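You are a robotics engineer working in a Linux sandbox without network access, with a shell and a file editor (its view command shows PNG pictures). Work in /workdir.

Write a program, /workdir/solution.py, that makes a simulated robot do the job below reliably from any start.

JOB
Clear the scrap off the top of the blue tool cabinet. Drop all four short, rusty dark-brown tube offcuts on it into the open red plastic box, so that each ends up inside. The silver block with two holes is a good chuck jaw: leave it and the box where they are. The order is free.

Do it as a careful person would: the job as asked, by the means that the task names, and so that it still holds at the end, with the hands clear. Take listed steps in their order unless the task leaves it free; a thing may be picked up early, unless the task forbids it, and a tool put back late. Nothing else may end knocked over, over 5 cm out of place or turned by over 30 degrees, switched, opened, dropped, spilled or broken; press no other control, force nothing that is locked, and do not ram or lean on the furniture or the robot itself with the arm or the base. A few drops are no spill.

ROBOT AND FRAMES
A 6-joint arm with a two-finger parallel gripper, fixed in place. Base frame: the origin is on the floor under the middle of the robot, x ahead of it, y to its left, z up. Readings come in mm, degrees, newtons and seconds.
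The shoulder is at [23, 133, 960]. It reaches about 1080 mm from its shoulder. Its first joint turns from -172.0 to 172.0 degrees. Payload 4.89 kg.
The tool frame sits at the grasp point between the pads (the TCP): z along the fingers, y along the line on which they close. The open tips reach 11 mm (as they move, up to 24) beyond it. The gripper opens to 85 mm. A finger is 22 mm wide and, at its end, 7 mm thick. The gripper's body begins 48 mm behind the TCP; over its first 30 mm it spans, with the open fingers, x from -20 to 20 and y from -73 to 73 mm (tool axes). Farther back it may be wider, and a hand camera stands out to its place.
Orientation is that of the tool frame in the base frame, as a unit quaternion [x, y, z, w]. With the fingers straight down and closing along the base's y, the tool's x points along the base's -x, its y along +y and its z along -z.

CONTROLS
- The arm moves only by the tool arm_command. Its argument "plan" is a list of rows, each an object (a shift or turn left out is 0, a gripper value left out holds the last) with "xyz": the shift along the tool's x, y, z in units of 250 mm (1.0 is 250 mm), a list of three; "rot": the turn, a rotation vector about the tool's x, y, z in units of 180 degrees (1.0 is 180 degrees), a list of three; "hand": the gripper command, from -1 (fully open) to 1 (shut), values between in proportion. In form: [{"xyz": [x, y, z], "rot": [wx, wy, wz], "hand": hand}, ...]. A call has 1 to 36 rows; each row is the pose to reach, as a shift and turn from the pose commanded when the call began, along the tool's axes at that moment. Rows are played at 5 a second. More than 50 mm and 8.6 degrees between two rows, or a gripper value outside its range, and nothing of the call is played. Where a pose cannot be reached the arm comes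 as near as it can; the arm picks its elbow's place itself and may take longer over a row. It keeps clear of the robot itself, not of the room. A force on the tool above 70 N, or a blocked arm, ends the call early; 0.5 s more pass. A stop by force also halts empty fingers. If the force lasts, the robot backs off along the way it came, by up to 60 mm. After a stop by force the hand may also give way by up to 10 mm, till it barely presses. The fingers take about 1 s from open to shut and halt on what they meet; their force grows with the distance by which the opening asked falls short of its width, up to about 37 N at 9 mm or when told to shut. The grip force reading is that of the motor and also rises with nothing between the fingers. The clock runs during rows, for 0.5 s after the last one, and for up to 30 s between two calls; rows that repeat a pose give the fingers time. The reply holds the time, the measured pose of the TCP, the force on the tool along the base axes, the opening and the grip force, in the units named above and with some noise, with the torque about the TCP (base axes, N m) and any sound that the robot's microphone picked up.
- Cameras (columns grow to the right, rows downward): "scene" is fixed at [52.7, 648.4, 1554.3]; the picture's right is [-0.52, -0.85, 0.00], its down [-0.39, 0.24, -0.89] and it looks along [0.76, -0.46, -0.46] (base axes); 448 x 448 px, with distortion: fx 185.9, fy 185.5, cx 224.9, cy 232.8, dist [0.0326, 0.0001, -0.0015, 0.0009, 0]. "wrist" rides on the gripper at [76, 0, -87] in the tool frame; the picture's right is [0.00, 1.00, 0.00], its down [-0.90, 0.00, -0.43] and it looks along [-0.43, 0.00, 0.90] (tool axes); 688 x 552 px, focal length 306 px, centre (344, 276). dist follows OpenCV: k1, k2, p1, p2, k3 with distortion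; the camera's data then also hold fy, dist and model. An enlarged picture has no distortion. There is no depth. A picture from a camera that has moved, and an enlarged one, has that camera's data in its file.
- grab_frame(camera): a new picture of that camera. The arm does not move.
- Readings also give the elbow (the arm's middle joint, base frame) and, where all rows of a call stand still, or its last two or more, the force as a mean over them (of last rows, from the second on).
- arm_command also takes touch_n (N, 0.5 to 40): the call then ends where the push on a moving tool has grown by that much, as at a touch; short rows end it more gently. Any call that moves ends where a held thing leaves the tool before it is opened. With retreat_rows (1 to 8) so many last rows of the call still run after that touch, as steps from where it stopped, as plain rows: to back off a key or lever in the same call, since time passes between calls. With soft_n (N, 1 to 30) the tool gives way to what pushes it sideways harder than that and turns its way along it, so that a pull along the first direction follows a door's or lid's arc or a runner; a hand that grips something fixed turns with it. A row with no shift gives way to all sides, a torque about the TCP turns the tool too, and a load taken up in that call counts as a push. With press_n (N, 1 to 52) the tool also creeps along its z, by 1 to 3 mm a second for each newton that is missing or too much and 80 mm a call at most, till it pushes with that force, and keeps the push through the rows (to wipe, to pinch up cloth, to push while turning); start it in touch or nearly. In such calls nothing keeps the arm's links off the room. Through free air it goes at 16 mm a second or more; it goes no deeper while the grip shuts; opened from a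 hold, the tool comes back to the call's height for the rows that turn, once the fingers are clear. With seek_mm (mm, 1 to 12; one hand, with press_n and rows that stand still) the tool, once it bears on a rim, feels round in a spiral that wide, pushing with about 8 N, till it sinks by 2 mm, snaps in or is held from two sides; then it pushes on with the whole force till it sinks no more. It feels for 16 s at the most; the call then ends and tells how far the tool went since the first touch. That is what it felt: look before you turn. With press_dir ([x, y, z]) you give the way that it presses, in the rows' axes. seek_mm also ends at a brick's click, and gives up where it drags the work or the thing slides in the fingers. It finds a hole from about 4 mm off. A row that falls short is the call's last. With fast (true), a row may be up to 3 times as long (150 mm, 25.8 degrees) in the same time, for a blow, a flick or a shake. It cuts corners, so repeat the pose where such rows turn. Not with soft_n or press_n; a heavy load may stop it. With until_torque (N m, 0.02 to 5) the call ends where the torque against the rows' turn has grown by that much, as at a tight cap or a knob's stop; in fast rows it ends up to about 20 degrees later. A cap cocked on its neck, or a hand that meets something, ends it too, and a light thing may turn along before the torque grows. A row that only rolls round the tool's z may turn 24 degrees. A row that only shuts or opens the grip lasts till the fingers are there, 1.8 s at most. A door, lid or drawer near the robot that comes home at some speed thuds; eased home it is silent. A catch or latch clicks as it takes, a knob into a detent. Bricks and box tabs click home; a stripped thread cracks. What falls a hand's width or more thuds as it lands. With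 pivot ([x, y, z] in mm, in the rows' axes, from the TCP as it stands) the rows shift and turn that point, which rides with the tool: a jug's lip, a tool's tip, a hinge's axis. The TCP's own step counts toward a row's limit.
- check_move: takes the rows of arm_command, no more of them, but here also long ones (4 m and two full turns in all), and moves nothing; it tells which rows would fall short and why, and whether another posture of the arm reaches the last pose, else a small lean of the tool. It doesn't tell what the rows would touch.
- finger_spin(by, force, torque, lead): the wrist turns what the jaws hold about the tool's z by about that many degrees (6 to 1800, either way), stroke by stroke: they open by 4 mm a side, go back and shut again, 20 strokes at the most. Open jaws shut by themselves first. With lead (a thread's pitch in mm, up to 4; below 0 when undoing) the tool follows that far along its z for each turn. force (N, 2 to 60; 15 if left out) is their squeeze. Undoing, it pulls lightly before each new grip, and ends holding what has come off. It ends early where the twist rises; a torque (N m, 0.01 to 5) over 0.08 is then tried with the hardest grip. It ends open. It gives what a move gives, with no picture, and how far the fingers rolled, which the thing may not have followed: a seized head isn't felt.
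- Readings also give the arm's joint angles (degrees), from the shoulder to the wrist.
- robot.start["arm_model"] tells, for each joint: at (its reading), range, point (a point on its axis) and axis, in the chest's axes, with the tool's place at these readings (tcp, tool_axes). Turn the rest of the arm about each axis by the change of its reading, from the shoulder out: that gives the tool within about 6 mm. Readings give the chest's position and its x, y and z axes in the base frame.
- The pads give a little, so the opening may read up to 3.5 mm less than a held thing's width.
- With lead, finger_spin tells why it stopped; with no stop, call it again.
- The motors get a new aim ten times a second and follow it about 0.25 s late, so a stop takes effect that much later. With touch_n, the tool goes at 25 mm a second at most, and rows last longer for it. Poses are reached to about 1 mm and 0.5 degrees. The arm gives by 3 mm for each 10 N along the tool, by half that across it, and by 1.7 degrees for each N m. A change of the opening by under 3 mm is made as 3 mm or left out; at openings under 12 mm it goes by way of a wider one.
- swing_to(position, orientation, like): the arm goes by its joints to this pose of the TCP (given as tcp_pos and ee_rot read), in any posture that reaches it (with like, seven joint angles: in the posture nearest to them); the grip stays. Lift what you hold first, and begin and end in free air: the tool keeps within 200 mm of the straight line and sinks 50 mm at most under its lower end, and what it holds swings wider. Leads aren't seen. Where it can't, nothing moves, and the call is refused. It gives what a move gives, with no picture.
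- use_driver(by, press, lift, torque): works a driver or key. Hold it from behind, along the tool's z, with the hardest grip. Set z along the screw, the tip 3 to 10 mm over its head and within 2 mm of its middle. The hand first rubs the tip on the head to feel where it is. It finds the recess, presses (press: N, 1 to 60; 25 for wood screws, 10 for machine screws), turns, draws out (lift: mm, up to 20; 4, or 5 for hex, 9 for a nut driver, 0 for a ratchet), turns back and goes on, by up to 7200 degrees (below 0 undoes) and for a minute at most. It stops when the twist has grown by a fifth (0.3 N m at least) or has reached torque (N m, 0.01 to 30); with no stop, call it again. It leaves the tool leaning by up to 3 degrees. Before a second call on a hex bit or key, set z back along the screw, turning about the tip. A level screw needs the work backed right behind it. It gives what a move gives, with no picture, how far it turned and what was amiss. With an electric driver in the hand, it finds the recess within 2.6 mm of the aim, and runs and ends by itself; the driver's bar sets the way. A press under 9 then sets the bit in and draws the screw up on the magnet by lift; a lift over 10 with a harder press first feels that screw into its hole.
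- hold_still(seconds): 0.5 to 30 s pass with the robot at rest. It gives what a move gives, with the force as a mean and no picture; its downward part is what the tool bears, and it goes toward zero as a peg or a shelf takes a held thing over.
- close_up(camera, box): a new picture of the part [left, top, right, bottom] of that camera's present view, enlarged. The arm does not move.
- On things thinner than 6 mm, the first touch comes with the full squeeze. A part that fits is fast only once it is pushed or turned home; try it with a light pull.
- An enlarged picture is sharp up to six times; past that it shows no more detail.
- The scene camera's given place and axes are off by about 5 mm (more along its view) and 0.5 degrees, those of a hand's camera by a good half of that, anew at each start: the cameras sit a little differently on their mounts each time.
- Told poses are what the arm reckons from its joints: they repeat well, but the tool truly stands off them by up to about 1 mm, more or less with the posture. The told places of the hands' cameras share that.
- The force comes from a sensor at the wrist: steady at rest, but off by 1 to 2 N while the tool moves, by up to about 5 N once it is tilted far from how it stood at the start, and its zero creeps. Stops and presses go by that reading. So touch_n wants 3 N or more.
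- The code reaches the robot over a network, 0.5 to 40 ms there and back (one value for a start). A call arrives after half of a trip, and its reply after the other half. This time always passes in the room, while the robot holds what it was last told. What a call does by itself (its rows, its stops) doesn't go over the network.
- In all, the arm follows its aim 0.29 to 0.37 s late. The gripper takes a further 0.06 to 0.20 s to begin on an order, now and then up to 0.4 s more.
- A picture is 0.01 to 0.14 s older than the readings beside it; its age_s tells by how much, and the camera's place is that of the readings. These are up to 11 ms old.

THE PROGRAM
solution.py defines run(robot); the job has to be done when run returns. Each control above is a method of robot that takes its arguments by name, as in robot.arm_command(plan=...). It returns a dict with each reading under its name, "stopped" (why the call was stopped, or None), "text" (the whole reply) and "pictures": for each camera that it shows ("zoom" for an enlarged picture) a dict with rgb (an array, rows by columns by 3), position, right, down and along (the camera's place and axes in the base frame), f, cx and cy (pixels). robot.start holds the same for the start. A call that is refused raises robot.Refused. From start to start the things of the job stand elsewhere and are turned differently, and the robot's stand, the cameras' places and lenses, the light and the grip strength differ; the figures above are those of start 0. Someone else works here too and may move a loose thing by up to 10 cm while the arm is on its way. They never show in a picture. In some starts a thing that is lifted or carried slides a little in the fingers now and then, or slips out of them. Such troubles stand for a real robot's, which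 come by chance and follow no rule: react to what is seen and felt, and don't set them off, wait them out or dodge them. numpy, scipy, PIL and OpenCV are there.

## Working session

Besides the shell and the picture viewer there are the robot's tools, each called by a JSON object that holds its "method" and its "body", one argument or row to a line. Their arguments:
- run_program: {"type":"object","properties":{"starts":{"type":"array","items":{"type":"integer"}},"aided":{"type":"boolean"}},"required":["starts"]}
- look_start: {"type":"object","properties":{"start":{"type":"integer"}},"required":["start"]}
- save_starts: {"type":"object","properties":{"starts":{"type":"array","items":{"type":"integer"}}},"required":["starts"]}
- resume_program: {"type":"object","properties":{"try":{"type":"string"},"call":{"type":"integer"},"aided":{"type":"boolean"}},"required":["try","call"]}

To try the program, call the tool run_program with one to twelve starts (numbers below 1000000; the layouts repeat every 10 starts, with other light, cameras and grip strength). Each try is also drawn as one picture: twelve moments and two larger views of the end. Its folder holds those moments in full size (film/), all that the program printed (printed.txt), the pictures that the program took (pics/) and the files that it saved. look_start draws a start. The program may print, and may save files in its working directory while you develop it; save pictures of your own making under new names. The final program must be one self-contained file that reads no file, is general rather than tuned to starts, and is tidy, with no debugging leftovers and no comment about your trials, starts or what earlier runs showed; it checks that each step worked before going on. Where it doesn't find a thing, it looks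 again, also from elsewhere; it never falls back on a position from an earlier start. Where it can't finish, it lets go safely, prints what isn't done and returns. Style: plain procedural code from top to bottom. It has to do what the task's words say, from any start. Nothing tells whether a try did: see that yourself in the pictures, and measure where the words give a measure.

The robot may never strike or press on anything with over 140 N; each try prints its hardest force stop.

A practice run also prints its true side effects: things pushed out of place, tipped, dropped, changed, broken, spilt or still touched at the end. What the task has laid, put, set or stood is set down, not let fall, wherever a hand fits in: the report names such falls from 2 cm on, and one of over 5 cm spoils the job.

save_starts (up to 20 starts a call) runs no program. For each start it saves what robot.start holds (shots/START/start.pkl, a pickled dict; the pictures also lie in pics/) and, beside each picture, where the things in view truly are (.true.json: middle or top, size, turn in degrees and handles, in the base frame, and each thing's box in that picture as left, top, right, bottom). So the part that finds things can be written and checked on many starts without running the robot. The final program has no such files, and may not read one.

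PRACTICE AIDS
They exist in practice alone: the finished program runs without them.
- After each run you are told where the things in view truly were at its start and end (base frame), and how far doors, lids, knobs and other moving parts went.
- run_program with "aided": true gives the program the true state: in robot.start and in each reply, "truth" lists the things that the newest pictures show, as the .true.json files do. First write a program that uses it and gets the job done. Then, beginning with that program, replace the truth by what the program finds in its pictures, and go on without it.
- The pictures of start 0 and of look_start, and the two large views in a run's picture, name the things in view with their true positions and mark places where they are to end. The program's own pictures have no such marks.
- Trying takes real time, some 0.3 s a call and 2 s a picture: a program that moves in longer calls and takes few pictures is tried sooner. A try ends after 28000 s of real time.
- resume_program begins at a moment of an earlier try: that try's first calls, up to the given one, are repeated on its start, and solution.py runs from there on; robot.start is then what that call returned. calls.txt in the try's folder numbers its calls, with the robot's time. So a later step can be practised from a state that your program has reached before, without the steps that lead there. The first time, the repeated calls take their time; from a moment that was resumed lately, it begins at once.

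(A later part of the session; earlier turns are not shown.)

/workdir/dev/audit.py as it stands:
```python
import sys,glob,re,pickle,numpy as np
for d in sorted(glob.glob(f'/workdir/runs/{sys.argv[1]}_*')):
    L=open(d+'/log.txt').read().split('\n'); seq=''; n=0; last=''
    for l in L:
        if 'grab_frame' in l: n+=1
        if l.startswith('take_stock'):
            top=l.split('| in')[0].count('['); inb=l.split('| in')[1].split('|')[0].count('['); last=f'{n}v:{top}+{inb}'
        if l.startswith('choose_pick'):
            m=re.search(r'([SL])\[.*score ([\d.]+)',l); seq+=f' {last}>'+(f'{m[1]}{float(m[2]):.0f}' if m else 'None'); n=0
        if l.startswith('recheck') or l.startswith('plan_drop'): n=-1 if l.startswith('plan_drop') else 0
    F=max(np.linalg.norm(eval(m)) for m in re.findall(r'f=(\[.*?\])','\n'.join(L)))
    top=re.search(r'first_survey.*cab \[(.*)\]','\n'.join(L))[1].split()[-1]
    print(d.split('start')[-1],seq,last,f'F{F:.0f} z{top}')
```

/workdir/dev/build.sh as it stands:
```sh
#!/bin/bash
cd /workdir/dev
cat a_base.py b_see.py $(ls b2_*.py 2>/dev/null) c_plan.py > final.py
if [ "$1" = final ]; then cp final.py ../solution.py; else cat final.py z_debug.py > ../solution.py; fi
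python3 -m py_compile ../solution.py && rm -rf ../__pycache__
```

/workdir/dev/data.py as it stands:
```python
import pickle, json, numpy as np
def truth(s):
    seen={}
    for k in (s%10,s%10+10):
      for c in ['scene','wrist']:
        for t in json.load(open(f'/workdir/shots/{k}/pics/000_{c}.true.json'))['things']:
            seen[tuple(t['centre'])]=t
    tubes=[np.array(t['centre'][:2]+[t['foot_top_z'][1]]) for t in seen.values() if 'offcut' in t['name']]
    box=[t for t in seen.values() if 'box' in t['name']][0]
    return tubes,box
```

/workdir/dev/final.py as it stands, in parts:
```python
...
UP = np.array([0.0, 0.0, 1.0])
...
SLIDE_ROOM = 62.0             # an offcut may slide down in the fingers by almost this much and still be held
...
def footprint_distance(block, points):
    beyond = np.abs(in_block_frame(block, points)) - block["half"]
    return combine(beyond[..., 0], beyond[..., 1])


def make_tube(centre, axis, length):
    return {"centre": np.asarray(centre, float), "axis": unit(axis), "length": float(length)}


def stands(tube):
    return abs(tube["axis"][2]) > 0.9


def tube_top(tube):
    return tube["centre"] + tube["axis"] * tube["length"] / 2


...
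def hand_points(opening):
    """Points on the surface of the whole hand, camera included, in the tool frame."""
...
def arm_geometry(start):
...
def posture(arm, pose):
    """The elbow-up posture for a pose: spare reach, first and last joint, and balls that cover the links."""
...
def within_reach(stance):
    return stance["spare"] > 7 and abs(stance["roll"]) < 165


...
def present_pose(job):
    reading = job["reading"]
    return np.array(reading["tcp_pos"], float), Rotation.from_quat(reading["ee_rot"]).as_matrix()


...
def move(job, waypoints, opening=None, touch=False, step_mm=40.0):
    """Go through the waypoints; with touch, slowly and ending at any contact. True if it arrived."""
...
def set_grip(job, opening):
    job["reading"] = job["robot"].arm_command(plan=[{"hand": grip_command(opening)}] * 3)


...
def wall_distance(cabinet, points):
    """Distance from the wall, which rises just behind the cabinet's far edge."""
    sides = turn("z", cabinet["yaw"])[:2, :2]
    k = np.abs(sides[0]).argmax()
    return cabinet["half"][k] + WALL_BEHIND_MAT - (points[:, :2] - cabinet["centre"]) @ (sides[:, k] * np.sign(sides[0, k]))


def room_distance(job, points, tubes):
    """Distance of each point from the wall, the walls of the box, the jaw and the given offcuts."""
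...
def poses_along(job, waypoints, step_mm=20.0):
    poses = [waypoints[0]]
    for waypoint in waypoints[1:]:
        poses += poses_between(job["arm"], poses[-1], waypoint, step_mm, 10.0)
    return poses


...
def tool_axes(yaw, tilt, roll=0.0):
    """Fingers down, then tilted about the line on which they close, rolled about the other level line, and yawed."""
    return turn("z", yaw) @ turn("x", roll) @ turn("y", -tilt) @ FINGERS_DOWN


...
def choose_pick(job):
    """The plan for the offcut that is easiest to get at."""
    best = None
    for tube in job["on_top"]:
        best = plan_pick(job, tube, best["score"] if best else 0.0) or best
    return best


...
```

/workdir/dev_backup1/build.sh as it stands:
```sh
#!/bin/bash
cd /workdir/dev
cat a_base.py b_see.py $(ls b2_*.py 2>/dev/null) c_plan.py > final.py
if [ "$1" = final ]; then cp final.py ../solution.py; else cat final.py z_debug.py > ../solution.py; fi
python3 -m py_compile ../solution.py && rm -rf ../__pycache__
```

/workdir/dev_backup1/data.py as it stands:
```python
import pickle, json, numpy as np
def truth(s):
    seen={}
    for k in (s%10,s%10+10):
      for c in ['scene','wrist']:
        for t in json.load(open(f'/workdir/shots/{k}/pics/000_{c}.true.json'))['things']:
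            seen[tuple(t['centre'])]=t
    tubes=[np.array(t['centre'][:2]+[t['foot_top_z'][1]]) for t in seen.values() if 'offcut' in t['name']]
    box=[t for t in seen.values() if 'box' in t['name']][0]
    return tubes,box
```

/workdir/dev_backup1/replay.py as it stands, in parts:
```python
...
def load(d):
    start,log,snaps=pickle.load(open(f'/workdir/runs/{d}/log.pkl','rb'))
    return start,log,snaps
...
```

View /workdir/runs/016_start99/film.png

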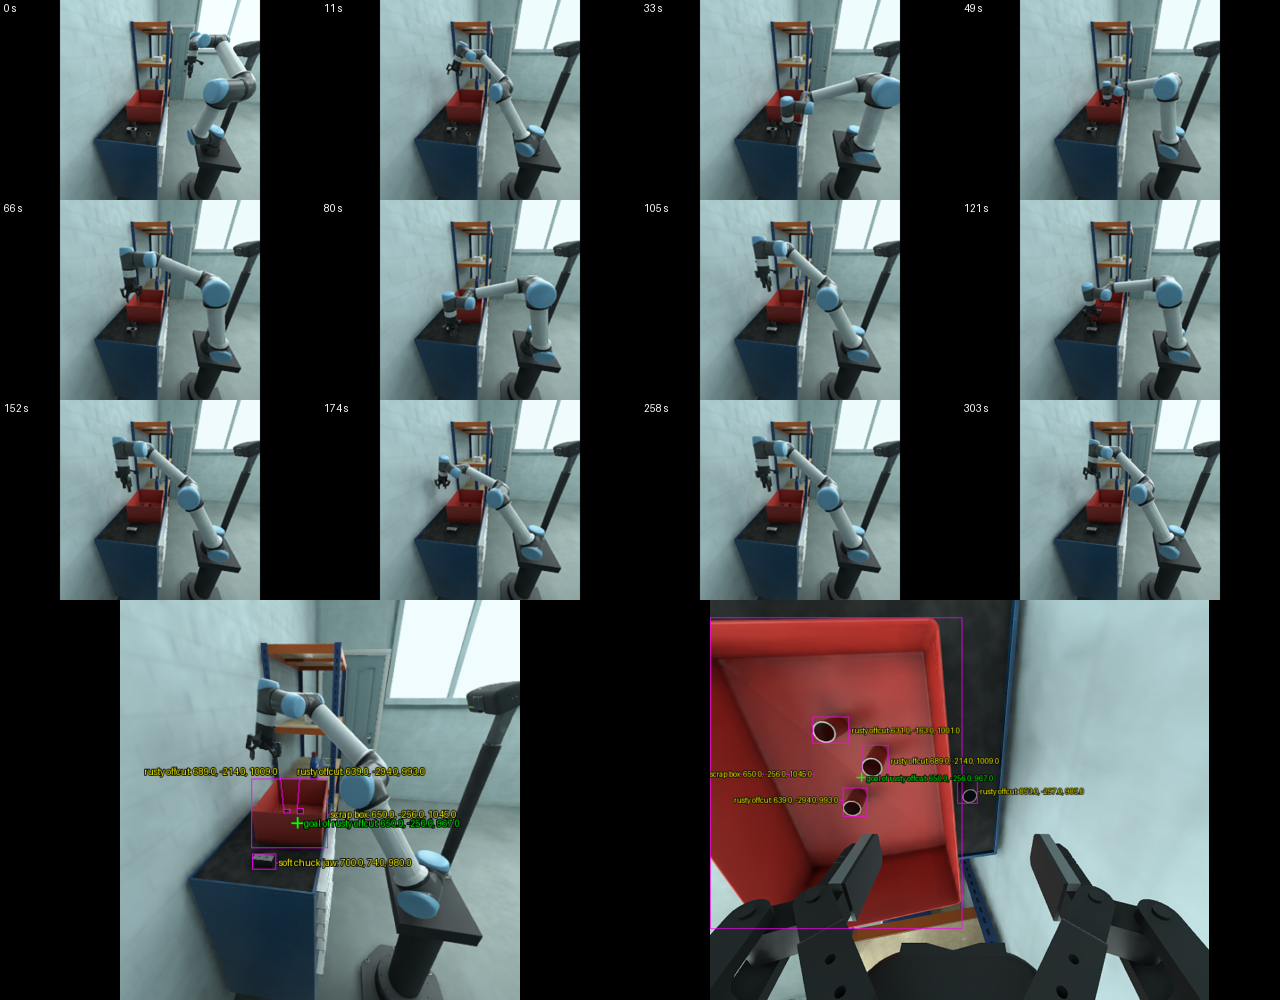

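```bash
cd /workdir/dev; python3 audit.py 016; grep -v '^  #' ../runs/016_start99/log.txt | cut -c1-330 | tail -50; cat t11.py; cat t16.py; cat replay.py
```

```text
59  3v:4+0>S13 2v:3+1>S12 2v:2+2>S11 2v:2+2>S12 2v:1+3>S6 3v:0+4 F2 z955.
70  3v:4+0>S13 2v:3+1>S13 2v:2+2>S13 2v:1+3>S11 4v:0+4 F2 z963.
71  3v:4+0>S13 4v:3+1>S13 4v:2+2>S13 4v:1+3>S10 3v:0+4 F2 z963.
72  3v:4+0>S13 2v:3+1>S13 2v:2+2>S12 2v:2+2>S13 2v:1+3>S12 4v:0+4 F2 z962.
73  3v:4+0>S13 2v:3+1>S13 2v:2+2>S13 2v:1+3>S9 4v:0+4 F6 z958.
74  3v:4+0>S13 2v:3+1>S13 2v:2+2>S10 2v:1+3>S9 2v:0+4 F2 z957.
75  3v:4+0>S13 2v:3+1>S13 2v:2+2>S13 2v:1+3>S12 4v:0+4 F2 z962.
76  3v:4+0>S13 2v:4+0>S13 3v:4+0>S13 3v:3+1>S9 3v:2+2>S6 3v:1+3>L3 4v:0+4 F2 z961.
77  3v:4+0>S13 2v:3+1>S13 2v:2+2>S13 3v:1+3>S11 3v:0+4 F1 z961.
78  4v:4+0>S13 3v:3+1>S13 3v:2+2>S12 2v:1+3>S11 2v:0+4 F2 z961.
89  3v:4+0>S13 2v:3+1>S12 2v:2+2>S11 2v:1+3>S6 4v:0+4 F3 z960.
99  3v:4+0>S13 2v:3+1>S12 2v:2+2>S11 2v:1+3>S6 2v:1+3>None 2v:1+3>None 2v:1+3>None 2v:1+3 F2 z962.
first_survey (2.2s) mount [ 1.7  0.5 -4.1 -0.1  0.   0. ] cab [ 709.7 -150.4   90.1  328.9  218.4  962. ]
take_stock (1.1s) top S[707.    6.3 990.8]L58 S[ 884.4 -227.8  986.9]L50 S[549.2 141.  999.1]L74 S[ 664.2  129.  1007. ]L90 | in  | cab [ 709.7 -150.4  328.9  218.4] box [ 649.2 -255.1    3.4  150.1  199.6 1131.3] jaw [699.9  73.5]
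choose_pick (0.7s) S[549.2 141.  999.1]L74 score 13.0 gap 13.0 open 58 z [0.0, 0.0, -1.0] yaw 16 [ 549.2  141.  1006.2] [ 601.1   68.3 1237.5]
recheck (0.3s) True S[549.1 141.  999.1]L74
recheck (0.4s) True S[548.2 140.8 999.1]L74
plan_drop (0.1s) 1 [ 630.2 -164.1 1010.4] z [0.0, 0.0, -1.0]
take_stock (0.7s) top S[ 885.  -228.2  985.9]L48 S[707.1   6.5 989.4]L55 S[ 664.1  128.3 1007.3]L91 | in S[ 631.9 -162.2 1001.3]L79 | cab [ 709.7 -150.4  328.9  218.4] box [ 649.2 -255.1    3.4  150.1  199.6 1131.3] jaw [699.5  73.6]
choose_pick (2.2s) S[ 664.1  128.3 1007.3]L91 score 12.4 gap 13.0 open 58 z [0.0, 0.0, -1.0] yaw -48 [ 664.1  128.3 1022.5] [ 664.2   68.4 1253.9]
recheck (0.2s) True S[ 664.   129.  1007.3]L91
recheck (0.3s) True S[ 663.2  129.6 1007.3]L91
plan_drop (0.1s) 1 [ 687.5 -213.4 1027.3] z [0.0, -0.0, -1.0]
take_stock (0.8s) top S[707.4   6.6 989.7]L55 S[ 884.8 -228.   986. ]L48 | in S[ 631.4 -162.3 1001.2]L78 S[ 689.2 -213.3 1008.7]L93 | cab [ 709.7 -150.4  328.9  218.4] box [ 649.2 -255.1    3.4  150.1  199.6 1131.3] jaw [699.6  73.7]
choose_pick (0.4s) S[707.4   6.6 989.7]L55 score 11.4 gap 13.0 open 58 z [0.03, -0.14, -0.99] yaw -79 [707.4   6.6 993. ] [ 707.4    6.6 1224.3]
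recheck (0.2s) True S[707.    6.5 989.7]L55
recheck (0.4s) True S[706.6   6.4 989.7]L55
plan_drop (0.3s) 1 [ 638.  -295.3  996.5] z [0.03, -0.14, -0.99]
take_stock (0.8s) top S[ 884.9 -228.   986. ]L48 | in S[ 631.4 -162.1 1001.1]L78 S[ 637.  -295.7  990.3]L57 S[ 688.8 -213.8 1007.8]L92 | cab [ 709.7 -150.4  328.9  218.4] box [ 649.2 -255.1    3.4  150.1  199.6 1131.3] jaw [699.7  73.7]
choose_pick (2.1s) S[ 884.9 -228.   986. ]L48 score 6.3 gap 8.0 open 46 z [0.16, -0.23, -0.96] yaw -55 [ 884.9 -228.   993. ] [ 884.9 -228.  1224.3]
recheck (0.3s) True S[ 884.4 -227.4  986. ]L48
recheck (0.4s) False S[ 884.4 -227.4  986. ]L48
take_stock (0.8s) top S[ 854.  -298.4  984.6]L45 | in S[ 631.4 -162.2 1001.1]L78 S[ 637.3 -295.1  991. ]L58 S[ 689.3 -213.2 1009. ]L94 | cab [ 709.7 -150.4  328.9  218.4] box [ 649.2 -255.1    3.4  150.1  199.6 1131.3] jaw [699.8  73.6]
choose_pick (2.8s) None
plan_push (87.7s) None
take_stock (0.8s) top S[ 854.  -298.2  984.5]L45 | in S[ 631.4 -162.1 1000.9]L78 S[ 637.1 -295.3  990.4]L57 S[ 689.1 -213.3 1008.4]L93 | cab [ 709.7 -150.4  328.9  218.4] box [ 649.2 -255.1    3.4  150.1  199.6 1131.3] jaw [699.5  73.8]
choose_pick (3.2s) None
plan_push (86.7s) None
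take_stock (0.9s) top S[ 854.4 -299.   983.7]L43 | in S[ 631.9 -162.  1001.5]L79 S[ 637.4 -295.1  990.8]L58 S[ 689.  -213.7 1007.8]L92 | cab [ 709.7 -150.4  328.9  218.4] box [ 649.2 -255.1    3.4  150.1  199.6 1131.3] jaw [699.7  73.5]
choose_pick (3.1s) None
plan_push (94.7s) None
take_stock (1.1s) top S[ 854.8 -299.3  983.5]L43 | in S[ 631.7 -162.  1001.2]L78 S[ 637.1 -295.9  990. ]L56 S[ 689.2 -213.3 1008.6]L93 | cab [ 709.7 -150.4  328.9  218.4] box [ 649.2 -255.1    3.4  150.1  199.6 1131.3] jaw [700.   73.6]
__name__='x'
exec(open('t10.py').read())
print(len(hand_points(46)))
for s in range(10):
    job=truejob(s); job['failed']=[]; print(s)
    while job['on_top']:
        t=time.time(); p=choose_pick(job)
        if not p: print('   NO PLAN',[t['centre'] for t in job['on_top']],time.time()-t); break
        T=tube_top(p['tube']); A=p['way'][0][1]
        if p['score']<9.5: print(f"    {time.time()-t:.1f}s",T,f"score {p['score']:.1f} gap {p['gap']:.1f} open {p['opening']}",A[:,2].round(2).tolist(),'yaw',round(heading(A[:,1])-90),'roll',round(np.degrees(np.arcsin(A[2,1]))),'depth',round(T[2]-p['way'][0][0][2]),p['way'][2][0],p['way'][2][1][:,2].round(2).tolist())
        job['on_top']=[t for t in job['on_top'] if t is not p['tube']]
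__name__='x'
exec(open('t10.py').read())
import sys
rng=np.random.default_rng(int(sys.argv[1])); res=[]
for s in range(10):
    for k in range(int(sys.argv[2])):
        job=truejob(s); job['failed']=[]; job['on_top']=[]
        L=[50,58,74,90][k%4]
        while True:
            c=from_block_frame(job['cabinet'],rng.uniform(-1,1,2)*(job['cabinet']['half']-18),960+L/2); t=make_tube(c,UP,L)
            if footprint_distance(job['box'],c)>15+float(sys.argv[3]) and footprint_distance(job['jaw'],c)>15+float(sys.argv[3]): break
        job['on_top']=[t]; p=choose_pick(job); res.append((s,t,p and p['score'],p and p['gap']))
        if not p or p['gap']<4: print(s,L,c[:2],f"box {footprint_distance(job['box'],c):.0f} wall {wall_distance(job['cabinet'],c[None])[0]:.0f}",p and round(p['gap'],1))
print(len(res),sum(r[2] is None for r in res))
"""helpers: rebuild views from a run's log.pkl"""
exec(open('/workdir/dev/final.py').read())
import pickle, glob, time
np.set_printoptions(precision=1,suppress=True,linewidth=200)
class Fake:
    def grab_frame(self,camera): return self.r
def load(d):
    start,log,snaps=pickle.load(open(f'/workdir/runs/{d}/log.pkl','rb'))
    return start,log,snaps
def views_of(d,mount=None,upto=None,only=None):
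    start,log,snaps=load(d)
    job={'robot':Fake(),'mount':np.zeros(6) if mount is None else mount,'reading':start,'arm':arm_geometry(start),'jaw':None,'lifted':0,'on_top':[],'in_box':[]}
    views=[]
    for k,(name,kw,r) in enumerate(log,1):
        if name=='grab_frame':
            if only and k not in only: continue
            job['robot'].r=r; v=look(job); v['call']=k; v['reading']=job['reading']; views.append(v)
            if upto and len(views)>=upto: break
        elif 'tcp_pos' in r: job['reading']=r
    return job,views,snaps
def save(name,ims,cols=3):
    ims=[np.clip(i,0,255).astype(np.uint8) for i in ims]
    while len(ims)%cols: ims.append(np.zeros_like(ims[0]))
    cv2.imwrite('/workdir/pics/'+name+'.png',np.vstack([np.hstack(ims[k:k+cols]) for k in range(0,len(ims),cols)])[:,:,::-1])
```

```bash
cd /workdir/dev; cat t10.py; nproc; cat > t20.py <<'E'
__name__='x'
exec(open('replay.py').read())
from scipy.optimize import differential_evolution
start,log,snaps=load('016_start99')
job=snaps[-1][1]; tube=job['on_top'][0]; tube=make_tube([853,-297,987],UP,50)
print(job['arm'],job['box'],job['cabinet'], wall_distance(job['cabinet'],tube['centre'][None]), footprint_distance(job['box'],tube['centre']))
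def pose_of(p):
    yaw,tilt,roll,depth,off,side=p
    axes=tool_axes(yaw,tilt,roll)
    return tube_top(tube)-UP*depth+off*axes[:,1]+side*axes[:,0],axes
def gap(p):
    pose=pose_of(p); opening=int(min(85,40+2*abs(p[4])+abs(p[2])/3))
    st=posture(job['arm'],pose); H=pose[0]+hand_points(opening)@pose[1].T
    return min(room_distance(job,H,[]).min(),(room_distance(job,st['balls'],[])-st['radii']).min()-5,st['spare'],165-abs(st['roll'])+5,H[:,2].min()-962+5)
for name,b in {'base':[(-180,180),(-48,48),(-12,12),(8,19),(0,0.01),(0,0.01)],
 'off':[(-180,180),(-48,48),(-12,12),(8,19),(-22,22),(0,0.01)],
 'roll':[(-180,180),(-48,48),(-30,30),(8,19),(0,0.01),(0,0.01)],
 'tilt':[(-180,180),(-85,85),(-12,12),(8,19),(0,0.01),(0,0.01)],
 'high':[(-180,180),(-48,48),(-12,12),(-8,19),(0,0.01),(0,0.01)],
 'all':[(-180,180),(-85,85),(-30,30),(0,19),(-22,22),(-5,5)]}.items():
    for seed in (0,1):
        r=differential_evolution(lambda p:-gap(p),b,seed=seed,maxiter=60,popsize=12,polish=False,tol=1e-3)
        print(name,round(-r.fun,1),r.x,pose_of(r.x)[1][:,2].round(2).tolist())
E
time python3 t20.py
```

```text
exec(open('replay.py').read())
from data import truth
J=pickle.load(open('jobs.pkl','rb'))
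def truejob(s):
    job=dict(J[s]); tubes,box=truth(s)
    job['on_top']=[make_tube([t[0],t[1],(t[2]+960)/2],UP,t[2]-960) for t in tubes]; job['in_box']=[]
    return job
if __name__=='__main__':
  for s,k in ((3,2),(9,0)):
    job=truejob(s); tube=job['on_top'][k]; res=[]
    hands={o:hand_points(o) for o in (46,40)}
    for yaw,tilt,roll,depth,o in itertools.product(range(-180,180,10),range(-56,57,8),(-12,-8,-4,0,4,8,12),(19,8),(46,)):
        axes=turn('z',yaw)@turn('x',roll)@turn('y',-tilt)@FINGERS_DOWN
        pose=(tube_top(tube)-UP*depth,axes)
        st=posture(job['arm'],pose)
        if not within_reach(st): continue
        a=(room_distance(job,st['balls'],[])-st['radii']).min()
        if a<0: continue
        g=room_distance(job,pose[0]+hands[o]@axes.T,[]).min()
        res.append((min(g,a-5),g,a,yaw,tilt,roll,depth,o,st['spare'],st['roll']))
    res.sort(reverse=True)
    print(s)
    for r0 in (0,4,8,12):
        for r in [r for r in res if abs(r[5])==r0][:4]: print('  ',np.array(r))
2
{'base': array([ 60. ,   0.1, 959.9]), 'upper': np.float64(425.0224998398938), 'fore': np.float64(391.90354784998124), 'side': np.float64(133.955), 'wrist': np.float64(100.01612988948533), 'hand': np.float64(241.95883)} {'centre': array([ 649.2, -255.1]), 'yaw': np.float64(3.376880062036125), 'half': array([150.1, 199.6]), 'top': np.float64(1131.3206275897005)} {'centre': array([ 709.7, -150.4]), 'yaw': np.float64(90.06425806116576), 'half': array([328.9, 218.4]), 'top': np.float64(962.0)} [95.2] 50.943524458209026
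base 4.4 [-129.9   26.7   11.9    8.2    0.     0. ] [-0.15, -0.46, -0.87]
base 4.4 [-129.9   26.6   11.9   16.7    0.     0. ] [-0.15, -0.46, -0.88]
off 4.7 [-126.8   18.6    5.7   10.1    9.5    0. ] [-0.12, -0.31, -0.94]
off 2.4 [136.9 -11.2  11.1   9.6 -17.6   0. ] [0.01, -0.27, -0.96]
roll 0.7 [ 3.4  2.6  7.1 10.7  0.   0. ] [0.04, 0.13, -0.99]
roll 0.9 [  3.4  -1.6 -16.7   9.7   0.    0. ] [-0.01, -0.29, -0.96]
tilt 0.9 [ 3.4 -1.6 -4.6  8.5  0.   0. ] [-0.02, -0.08, -1.0]
tilt 4.3 [-130.2   25.9   11.7   16.8    0.     0. ] [-0.14, -0.45, -0.88]
high 4.4 [-129.9   26.6   12.    10.8    0.     0. ] [-0.15, -0.46, -0.87]
high 4.4 [-129.9   26.6   11.9   16.9    0.     0. ] [-0.15, -0.46, -0.87]
all 5.8 [-123.9   17.7    5.4   14.4   11.9    4.3] [-0.09, -0.3, -0.95]
all 5.5 [ 57.8 -17.3  -4.8  15.4 -13.2  -4.8] [-0.09, -0.29, -0.95]
real	0m33.791s
user	0m33.643s
sys	0m0.093s
```

```bash
cd /workdir/dev; cat > x_wall.py <<'E'

def run(robot):
    job = {"robot": robot, "reading": robot.start, "arm": arm_geometry(robot.start)}
    wall = 948.0
    tests = [(0, 0, 80, 0)] + [(46, yaw, 0, 0) for yaw in (0, -30, -60, -90, -110, -125, -140, -160)] + [(85, -90, 0, 0), (36, -90, 0, 0), (46, -90, 0, 12), (46, -90, 0, -12), (46, -150, -15, 0), (46, -150, -30, 0)]
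    for opening, yaw, tilt, roll in tests:
        axes = tool_axes(yaw, tilt, roll)
        H = hand_points(opening) @ axes.T
        reach = H[:, 0].max()
        z = 1250.0 if tilt > 60 else 1085.0
        near = (np.array([wall - reach - 20, 80, z]), axes)
        if not within_reach(posture(job["arm"], (near[0] + [35, 0, 0], axes))):
            print("skip", opening, yaw, tilt, roll); continue
        move(job, [(np.array([780.0, 80, 1150 if tilt < 60 else z]), axes), near], opening)
        set_grip(job, opening)
        move(job, [(near[0] + [45, 0, 0], axes)], touch=True, step_mm=3)
        p, a = present_pose(job)
        H = hand_points(opening) @ a.T
        print(opening, job["reading"]["grip_width"], yaw, tilt, roll, "tcp x", p[0], "model front", round(p[0] + H[:, 0].max(), 1), "at", hand_points(opening)[H[:, 0].argmax()].round().tolist(), job["reading"]["force"], job["reading"]["ft_torque"], bool(job["reading"]["stopped"]))
        move(job, [(p - [60, 0, 0], axes)])
E
cat final.py x_wall.py > ../solution.py; python3 - <<'E'
__name__='x'
exec(open('/workdir/dev/final.py').read())
print(tool_axes(0,80).round(2))
E
```

```text
[[-0.17  0.    0.98]
 [ 0.    1.    0.  ]
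 [-0.98  0.   -0.17]]
```

{"method": "run_program", "body": {
  "starts": [9]
}}

```text
start 9: the program ran to its end; ended at 59 s after 28 calls; force stops 0; side effects: none; picture: runs/017_start9/film.png
truly, at the start (base frame, mm): rusty offcut middle [885.0, -228.0, 985.0], turned -98.0 degrees; scrap box middle [650.0, -256.0, 1045.0], turned -177.0 degrees; rusty offcut middle [707.0, 6.0, 989.0], turned -58.0 degrees; rusty offcut middle [664.0, 129.0, 1005.0], turned -20.0 degrees; rusty offcut middle [549.0, 141.0, 997.0], turned 94.0 degrees
truly, at the end (base frame, mm): rusty offcut middle [885.0, -228.0, 985.0], turned -98.0 degrees; scrap box middle [650.0, -256.0, 1045.0], turned -177.0 degrees; rusty offcut middle [707.0, 6.0, 989.0], turned -58.0 degrees; rusty offcut middle [664.0, 129.0, 1005.0], turned -20.0 degrees; rusty offcut middle [549.0, 141.0, 997.0], turned 94.0 degrees; soft chuck jaw middle [700.0, 74.0, 980.0], turned 0.0 degrees; top tool cabinet drawer middle [611.0, -150.0, 872.0], slid to 0.0 (shut 0.0, open 375.0)
truly, parts that move: top tool cabinet drawer slides from 0 (shut) to 375 (open) mm: 0 at the start, 0 to 0 on the way, 0 at the end; second tool cabinet drawer slides from 0 (shut) to 375 (open) mm: 0 at the start, 0 to 0 on the way, 0 at the end
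0 0.0 0 80 0 tcp x 924.6 model front 949.9 at [-11.0, -7.0, 24.0] [-2.6, 1.8, 1.0] [-0.04, 0.15, -0.29] True
skip 46 0 0 0
skip 46 -30 0 0
skip 46 -60 0 0
skip 46 -90 0 0
skip 46 -110 0 0
skip 46 -125 0 0
46 45.5 -140 0 0 tcp x 868.5 model front 952.2 at [98.0, 14.0, -83.0] [-0.7, 0.2, 0.0] [-0.02, -0.06, -0.02] True
46 45.5 -160 0 0 tcp x 855.1 model front 951.7 at [98.0, 14.0, -83.0] [-0.4, 0.1, -0.2] [-0.02, -0.04, -0.01] True
85 84.7 -90 0 0 tcp x 876.1 model front 951.7 at [-14.0, 76.0, -64.0] [-2.3, 0.0, -0.8] [-0.02, -0.06, -0.06] True
skip 36 -90 0 0
46 46.2 -90 0 12 tcp x 899.5 model front 952.1 at [-14.0, 68.0, -64.0] [-0.5, 0.1, 0.5] [-0.02, -0.02, -0.01] True
skip 46 -90 0 -12
46 46.2 -150 -15 0 tcp x 886.4 model front 956.9 at [98.0, 14.0, -83.0] [0.2, 0.4, 0.4] [-0.06, 0.04, -0.02] True
46 46.2 -150 -30 0 tcp x 915.4 model front 959.6 at [98.0, 14.0, -83.0] [0.0, 0.9, 1.2] [-0.16, 0.1, -0.1] True
```

```bash
cd /workdir/dev; ./build.sh; cat > t21.py <<'E'
__name__='x'
exec(open('replay.py').read())
import os
seen=set()
for d in sorted(glob.glob('/workdir/runs/0*')):
    n=os.path.basename(d)
    if n[:3] not in ('006','007','008','009','011','015','016') or not os.path.exists(d+'/log.pkl'): continue
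    try: start,log,snaps=load(n)
    except Exception as e: continue
    for (k0,a),(k1,b) in zip(snaps,snaps[1:]):
        if a.get('lifted')!=b.get('lifted'): continue
        for t in b['on_top']:
            if stands(t) and a['on_top'] and min(np.linalg.norm((t['centre']-u['centre'])[:2]) for u in a['on_top'])>20:
                old=[u for u in a['on_top'] if min(np.linalg.norm((v['centre']-u['centre'])[:2]) for v in b['on_top'])>20]
                if not old: continue
                c=t['centre']; oth=[np.linalg.norm((c-u['centre'])[:2]) for u in b['on_top'] if u is not t]
                print(n,k1,old[0]['centre'][:2],c[:2],f"moved {np.linalg.norm((c-old[0]['centre'])[:2]):.0f} box {footprint_distance(b['box'],c):.0f} edge {-footprint_distance(b['cabinet'],c):.0f} jaw {footprint_distance(b['jaw'],c) if b['jaw'] else 0:.0f} tubes {min(oth+[999]):.0f}")
E
python3 t21.py; time python3 t16.py 1 20 30
```

```text
007_start0 63 [743.2   9.2] [668.5  23.3] moved 76 box 69 edge 129 jaw 55 tubes 999
008_start1 47 [864.  206.4] [920.9 152.8] moved 78 box 187 edge 59 jaw 90 tubes 51
008_start1 47 [864.  206.4] [ 598.4 -383.1] moved 647 box 67 edge 49 jaw 486 tubes 625
008_start9 47 [706.    6.7] [782.1  40.5] moved 83 box 88 edge 137 jaw 47 tubes 287
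011_start3 47 [718.2 156.3] [638.5 141.2] moved 81 box 181 edge 39 jaw 84 tubes 336
011_start33 31 [579.5 102.5] [619.2 135.1] moved 51 box 178 edge 43 jaw 100 tubes 102
015_start60 63 [742.8   8.5] [839.7  21.4] moved 98 box 69 edge 137 jaw 62 tubes 999
015_start64 47 [753.2 -43.2] [834.2   1.1] moved 92 box 101 edge 45 jaw 210 tubes 285
015_start65 31 [544.5 162.5] [537.  106.4] moved 57 box 150 edge 47 jaw 161 tubes 183
015_start66 47 [ 547.3 -105.8] [557.1 -51.1] moved 56 box 48 edge 65 jaw 152 tubes 141
015_start69 47 [706.7   5.7] [630.3   9.5] moved 77 box 66 edge 140 jaw 57 tubes 347
015_start89 64 [707.3   5.1] [658.9  27.4] moved 53 box 83 edge 149 jaw 28 tubes 125
016_start59 47 [705.4   6.5] [761.8  18. ] moved 58 box 70 edge 160 jaw 46 tubes 277
016_start72 47 [598.   87.8] [675.9  84.8] moved 78 box 165 edge 94 jaw 36 tubes 205
016_start76 15 [796.5 152.2] [742.1 136.5] moved 57 box 177 edge 45 jaw 78 tubes 148
016_start99 63 [ 884.9 -228. ] [ 854.  -298.4] moved 77 box 52 edge 74 jaw 373 tubes 999
0 50 [ 958.  -293.4] box 48 wall 41 None
0 90 [ 958.6 -217.1] box 49 wall 40 None
2 50 [ 823.8 -172.6] box 49 wall 75 None
2 74 [ 851.4 -360.8] box 77 wall 48 None
2 58 [ 840.  -422.1] box 65 wall 59 None
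2 90 [ 837.4 -235. ] box 63 wall 61 3.0
2 58 [ 828.9 -420.2] box 54 wall 70 None
2 58 [ 845.9 -152.4] box 71 wall 53 None
2 74 [ 820.5 -307. ] box 46 wall 78 None
3 58 [ 950.8 -292. ] box 46 wall 46 None
4 50 [ 827.7 -246.8] box 47 wall 71 None
4 90 [ 845.8 -150.1] box 65 wall 53 None
4 90 [ 846.8 -441.9] box 66 wall 52 None
4 74 [ 830.9 -359. ] box 50 wall 68 None
9 50 [ 871.1 -334.4] box 68 wall 75 None
9 90 [ 896.5 -366. ] box 92 wall 49 2.3
9 50 [ 867.2 -359.4] box 63 wall 79 None
200 15
real	1m18.713s
user	1m18.658s
sys	0m0.055s
```

```bash
cd /workdir/dev; cat > t22.py <<'E'
__name__='x'
exec(open('replay.py').read())
start,log,snaps=load('016_start99')
job=snaps[-1][1]; job['cabinet']['top']=960.
for y in (-420,-370,-325,-300,-275,-228,-180,-150,-125):
    row=[]
    for x in (835,845,855,865,875,885):
        job['on_top']=[make_tube([x,y,985],UP,50)]; t=time.time(); p=choose_pick(job)
        row.append(f"{p['gap']:4.1f}/{p['score']:4.1f} {time.time()-t:3.0f}s" if p else f"  --      {time.time()-t:3.0f}s")
    print(y,' | '.join(row),flush=True)
E
time python3 t22.py
```

```text
-420   --        2s |   --        2s |   --        2s |   --        2s |   --        2s |   --        3s
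-370   --        2s |   --        2s |   --        2s |   --        3s |   --        3s |   --        3s
-325   --        2s |   --        2s |   --        3s |   --        4s |  2.5/ 1.4   6s |  2.9/ 2.1   4s
-300   --        2s |   --        2s |   --        3s |   --        4s |  3.2/ 1.8   9s |  4.2/ 3.3   3s
-275   --        2s |   --        3s |   --        4s |   --        9s |  4.9/ 3.0   9s |  5.6/ 4.4   3s
-228   --        2s |   --        3s |   --        5s |  5.3/ 3.8   5s |  6.1/ 3.8   6s |  8.5/ 5.4   3s
-180   --        3s |  4.3/ 2.5   3s |  4.0/ 2.5   6s |  8.9/ 5.0   7s |  8.0/ 7.2   2s |  8.5/ 6.6   2s
-150   --        3s |  5.0/ 2.9   5s |  6.5/ 5.8   3s |  6.0/ 5.1   8s |  9.0/ 8.7   1s |  7.3/ 7.1   2s
-125   --        4s |  4.3/ 2.5   5s |  7.5/ 6.7   2s |  9.3/ 6.8   5s |  9.6/ 8.5   1s |  7.5/ 7.3   2s
real	3m11.193s
user	3m10.354s
sys	0m0.090s
```

```bash
cd /workdir/dev; cat > t23.py <<'E'
__name__='x'
exec(open('replay.py').read())
from scipy.optimize import differential_evolution, minimize
import sys
start,log,snaps=load('016_start99')
job=snaps[-1][1]; job['cabinet']['top']=960.
def pose_gap(pose,H):
    st=posture(job['arm'],pose)
    return min(room_distance(job,pose[0]+H@pose[1].T,[]).min(),(room_distance(job,st['balls'],[])-st['radii']).min()-5,st['spare']-3,170-abs(st['roll']))
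def grip_of(tube,p):
    yaw,tilt,roll,depth,off=p[:5]
    axes=tool_axes(yaw,tilt,roll)
    return (tube_top(tube)-UP*depth+off*axes[:,1],axes), int(2*round(min(85,44+2*abs(off))/2))
def way_of(tube,p):
    grip,opening=grip_of(tube,p)
    position,axes=grip
    rise=tube_top(tube)[2]+34-position[2]; climb=job['box']['top']+SLIDE_ROOM-960-rise
    above=position+rise*UP
    lean=Rotation.from_rotvec([p[7],p[8],p[9]],degrees=True).as_matrix()@axes
    return [grip,(above,axes),(above+climb*UP+[p[5],p[6],0],lean)],opening
for x,y in eval(sys.argv[1]):
    tube=make_tube([x,y,985],UP,50); out=[]
    for off in (0.01,18):
        t=time.time()
        b=[(-180,180),(-56,56),(-16,16),(8,19),(-off,off)]
        def f(p):
            g,o=grip_of(tube,p); return -pose_gap(g,hand_points(o))
        r=differential_evolution(f,b,seed=0,maxiter=40,popsize=14,polish=False,tol=1e-3,strategy='rand1bin')
        r=minimize(f,r.x,method='Nelder-Mead',bounds=b,options=dict(maxfev=300))
        def g(p):
            way,o=way_of(tube,p); H=hand_points(o)
            return -min(pose_gap(q,H) for q in poses_along(job,way,20))
        b2=[(max(l,v-d),min(h,v+d)) for (l,h),v,d in zip(b,r.x,(15,15,10,11,10))]+[(-120,60),(-100,300),(-30,30),(-30,30),(-20,20)]
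        r2=differential_evolution(g,b2,seed=0,maxiter=25,popsize=6,polish=False,tol=1e-3)
        print(x,y,off,f"grip {-r.fun:.1f}",r.x,f"way {-r2.fun:.1f}",r2.x,f"{time.time()-t:.0f}s",flush=True)
E
python3 t23.py "[(853,-297),(865,-325),(845,-275)]" > /tmp/a.txt & python3 t23.py "[(855,-228),(875,-370),(835,-180)]" > /tmp/b.txt; wait; cat /tmp/a.txt /tmp/b.txt
```

```text
853 -297 0.01 grip 3.8 [-138.6    9.1    3.8   18.5    0. ] way 4.0 [-130.6   23.6    9.4   14.9   -0.    24.1  171.2   -8.7  -21.7    3.4] 19s
853 -297 18 grip 4.3 [-135.     9.5    9.7   18.6   15.5] way 4.3 [-135.2   13.5   12.7    8.1   12.2  -17.6  195.   -25.2  -23.3  -19.7] 18s
865 -325 0.01 grip 6.7 [-122.2   26.5   11.    17.2   -0. ] way 5.9 [-129.5   19.3   15.9    8.5   -0.    41.   286.1  -15.8  -27.7   10.3] 20s
865 -325 18 grip 5.6 [122.6 -15.6  10.8  11.8 -12.5] way 5.3 [122.4 -21.4  13.4   9.7 -13.6  14.1 203.2 -21.2 -13.7  10.6] 21s
845 -275 0.01 grip 2.9 [-138.5   12.5   -0.3   17.5    0. ] way 3.3 [-139.6   18.2    8.7   13.7   -0.    10.1  297.   -24.6  -24.   -11.9] 20s
845 -275 18 grip 1.1 [ 3.4 -0.7 11.8 17.4 -5.9] way 1.1 [  3.5  -0.7   3.4  15.9  -7.5 -59.9  89.8  -3.9 -18.    2.2] 20s
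855 -228 0.01 grip 7.5 [-126.5   29.    13.2   18.6    0. ] way 7.1 [-128.4   27.1   15.2   16.9   -0.    23.1  192.1   -0.7  -28.5    0.9] 19s
855 -228 18 grip 7.8 [-125.1   20.5   13.     8.1   14.5] way 8.0 [-121.5   25.7   10.1   16.4   10.4   20.   125.8    0.1  -18.1    9.7] 19s
875 -370 0.01 grip 7.2 [-121.6   21.9   15.7    8.3    0. ] way 5.8 [-123.    19.4   15.7    8.     0.    18.3  152.6  -10.3  -28.9   -4.7] 20s
875 -370 18 grip 6.2 [-54.9  18.9 -10.4  10.1   7.1] way 4.5 [-54.5  20.1 -10.4  13.1   9.2 -33.3 136.1 -16.1  -1.2  -7.3] 19s
835 -180 0.01 grip 4.0 [-143.8   19.3    6.3   17.6   -0. ] way 4.2 [-142.8   25.8   15.9   17.7   -0.    37.8   46.8   24.5  -25.1   12.4] 18s
835 -180 18 grip 3.0 [-142.9    4.5  -10.6   14.     7.5] way 3.1 [-143.3    9.5   -5.5   10.     4.2    7.7  219.9   20.1  -19.7   -5.8] 20s
```

```bash
cd /workdir/dev; cat t15.py; cat t18.py; grep -n "within_reach" *.py | grep -v final.py | cut -c1-170; cp -r /workdir/dev /workdir/dev_backup2; grep -n "^def \|^# ---" c_plan.py | head -60
```

```text
__name__='x'
exec(open('t10.py').read())
import sys
def random_lying(job,rng,L):
    for _ in range(1000):
        c=from_block_frame(job['cabinet'],rng.uniform(-1,1,2)*job['cabinet']['half'],975.); yaw=rng.uniform(0,180)
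        t=make_tube(c,turn('z',yaw)[:,0],L)
        def ok(t):
            P=tube_points(t)
            return footprint_distance(job['cabinet'],P).max()<0 and footprint_distance(job['box'],P).min()>0 and room_distance(job,P,job['on_top']).min()>0
        if not ok(t): continue
        if rng.random()<0.6:   # roll till it touches something, maybe swinging parallel
            side=np.cross(UP,t['axis'])
            for k in range(150):
                n=dict(t,centre=t['centre']+side)
                if not ok(n):
                    if rng.random()<0.5:
                        for j in range(60):
                            for sg in (1,-1):
                                e=t['centre']+sg*t['axis']*L/2; ax=unit(t['axis']*sg+0.02*side); n=make_tube(e-sg*t['axis']*L+ax*L/2,ax,L)
                                if ok(n): t=n; side=unit(np.cross(UP,t['axis'])*np.sign(np.cross(UP,t['axis'])@side)); break
                    break
                t=n
        return t
if 1:
  rng=np.random.default_rng(int(sys.argv[1])); res=[]
  for s in range(10):
    for k in range(int(sys.argv[2])):
        job=truejob(s); job['failed']=[]; job['on_top']=[]
        L=[50,58,74,90][k%4]; t=random_lying(job,rng,L); job['on_top']=[t]
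        t0=time.time(); p=choose_pick(job); P=tube_points(t)
        res.append((s,t,p and p['score']))
        if not p and not (t["centre"][0]>block_corners(job["box"],0)[:,0].max()-5 and t["centre"][1]<block_corners(job["box"],0)[:,1].max()):
            print(s,L,t['centre'],f"@{heading(t['axis']):.0f} lip {-footprint_distance(job['cabinet'],P).max():.0f} box {footprint_distance(job['box'],P).min():.0f} jaw {footprint_distance(job['jaw'],P).min():.0f} wall {wall_distance(job['cabinet'],P).min():.0f} {time.time()-t0:.1f}s", p and f"score {p['score']:.1f} gap {p['gap']:.1f} op {p['opening']}",flush=True)
  print(len(res),'none',sum(r[2] is None for r in res))
  pickle.dump(res,open(f'lying_{sys.argv[1]}.pkl','wb'))
__name__='x'
exec(open('t10.py').read())
n=ok=0
for f in (1,2):
  for s,t,score in pickle.load(open(f'lying_{f}.pkl','rb')):
    if score is None:
        job=truejob(s); job['failed']=[]; job['on_top']=[t]
        slot=t['centre'][0]>block_corners(job['box'],0)[:,0].max()-5 and t['centre'][1]<block_corners(job['box'],0)[:,1].max()
        if slot: continue
        t0=time.time(); p=plan_push(job,0.0); n+=1
        print(s,'slot' if slot else '',t['length'],t['centre'][:2],f"@{heading(t['axis']):.0f} {time.time()-t0:.0f}s",p and (p[1][0],p[3][0],p[1][1][:,2]),flush=True)
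a_base.py:204:def within_reach(stance):
c_plan.py:26:    if not all(within_reach(stance) for stance in stances):
c_plan.py:109:        if within_reach(posture(job["arm"], pose)) and all(np.linalg.norm(eye - view["position"]) > 80 for view in views):
c_plan.py:455:        if not within_reach(posture(job["arm"], high)):
t10.py:16:        if not within_reach(st): continue
x_lay.py:17:        if not within_reach(posture(job["arm"], high)) or clearance(job, poses_along(job, [low, high]), shape, all_tubes(job), 8) < 8: continue
x_wall.py:12:        if not within_reach(posture(job["arm"], (near[0] + [35, 0, 0], axes))):
1:# ---------------------------------------------------------------- keeping clear
3:def wall_distance(cabinet, points):
10:def room_distance(job, points, tubes):
20:def clearance(job, poses, shape, tubes, enough=LEAST_GAP):
36:def poses_along(job, waypoints, step_mm=20.0):
43:def all_tubes(job):
47:def route(job, start, goal, shape):
66:def travel(job, goal, shape, opening=None):
71:# ---------------------------------------------------------------- surveying
73:def camera_pose(job, eye, yaw, pitch):
78:def mat_spots(job):
83:def survey_spots(job):
93:def well_seen(job, view, spots):
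100:def next_view(job, views, yaws):
120:def first_survey(job):
147:def take_stock(job, views):
163:def survey(job, views):
176:# ---------------------------------------------------------------- picking up
178:def tool_axes(yaw, tilt, roll=0.0):
183:def standing_grips(job, tube):
193:def tip_depth(job, middle, axes, openings):
203:def lying_grips(job, tube):
222:def grip_options(job, tube):
230:def free_side(job, tube, others):
236:def ways_out(job, tube, grip, away):
254:def plan_pick(job, tube, to_beat):
286:def choose_pick(job):
294:def find_again(job, view, tube, close):
309:def recheck(job, plan, close):
329:def descend(job, plan):
341:def withdraw(job, way):
347:def put_back(job, plan):
355:def pick(job, plan):
376:# ---------------------------------------------------------------- freeing an offcut that cannot be gripped
378:def pushed(tube, facing, direction, stroke):
388:def push_path(job, tube, facing, shift, others):
406:def plan_push(job, score):
429:def push(job, path):
436:# ---------------------------------------------------------------- putting into the box
438:def plan_drop(job, held, opening):
464:def deliver(job, held):
486:# ---------------------------------------------------------------- the job
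488:def move_one(job):
510:def clear_cabinet(job):
522:def let_go(job):
531:def run(robot):
```

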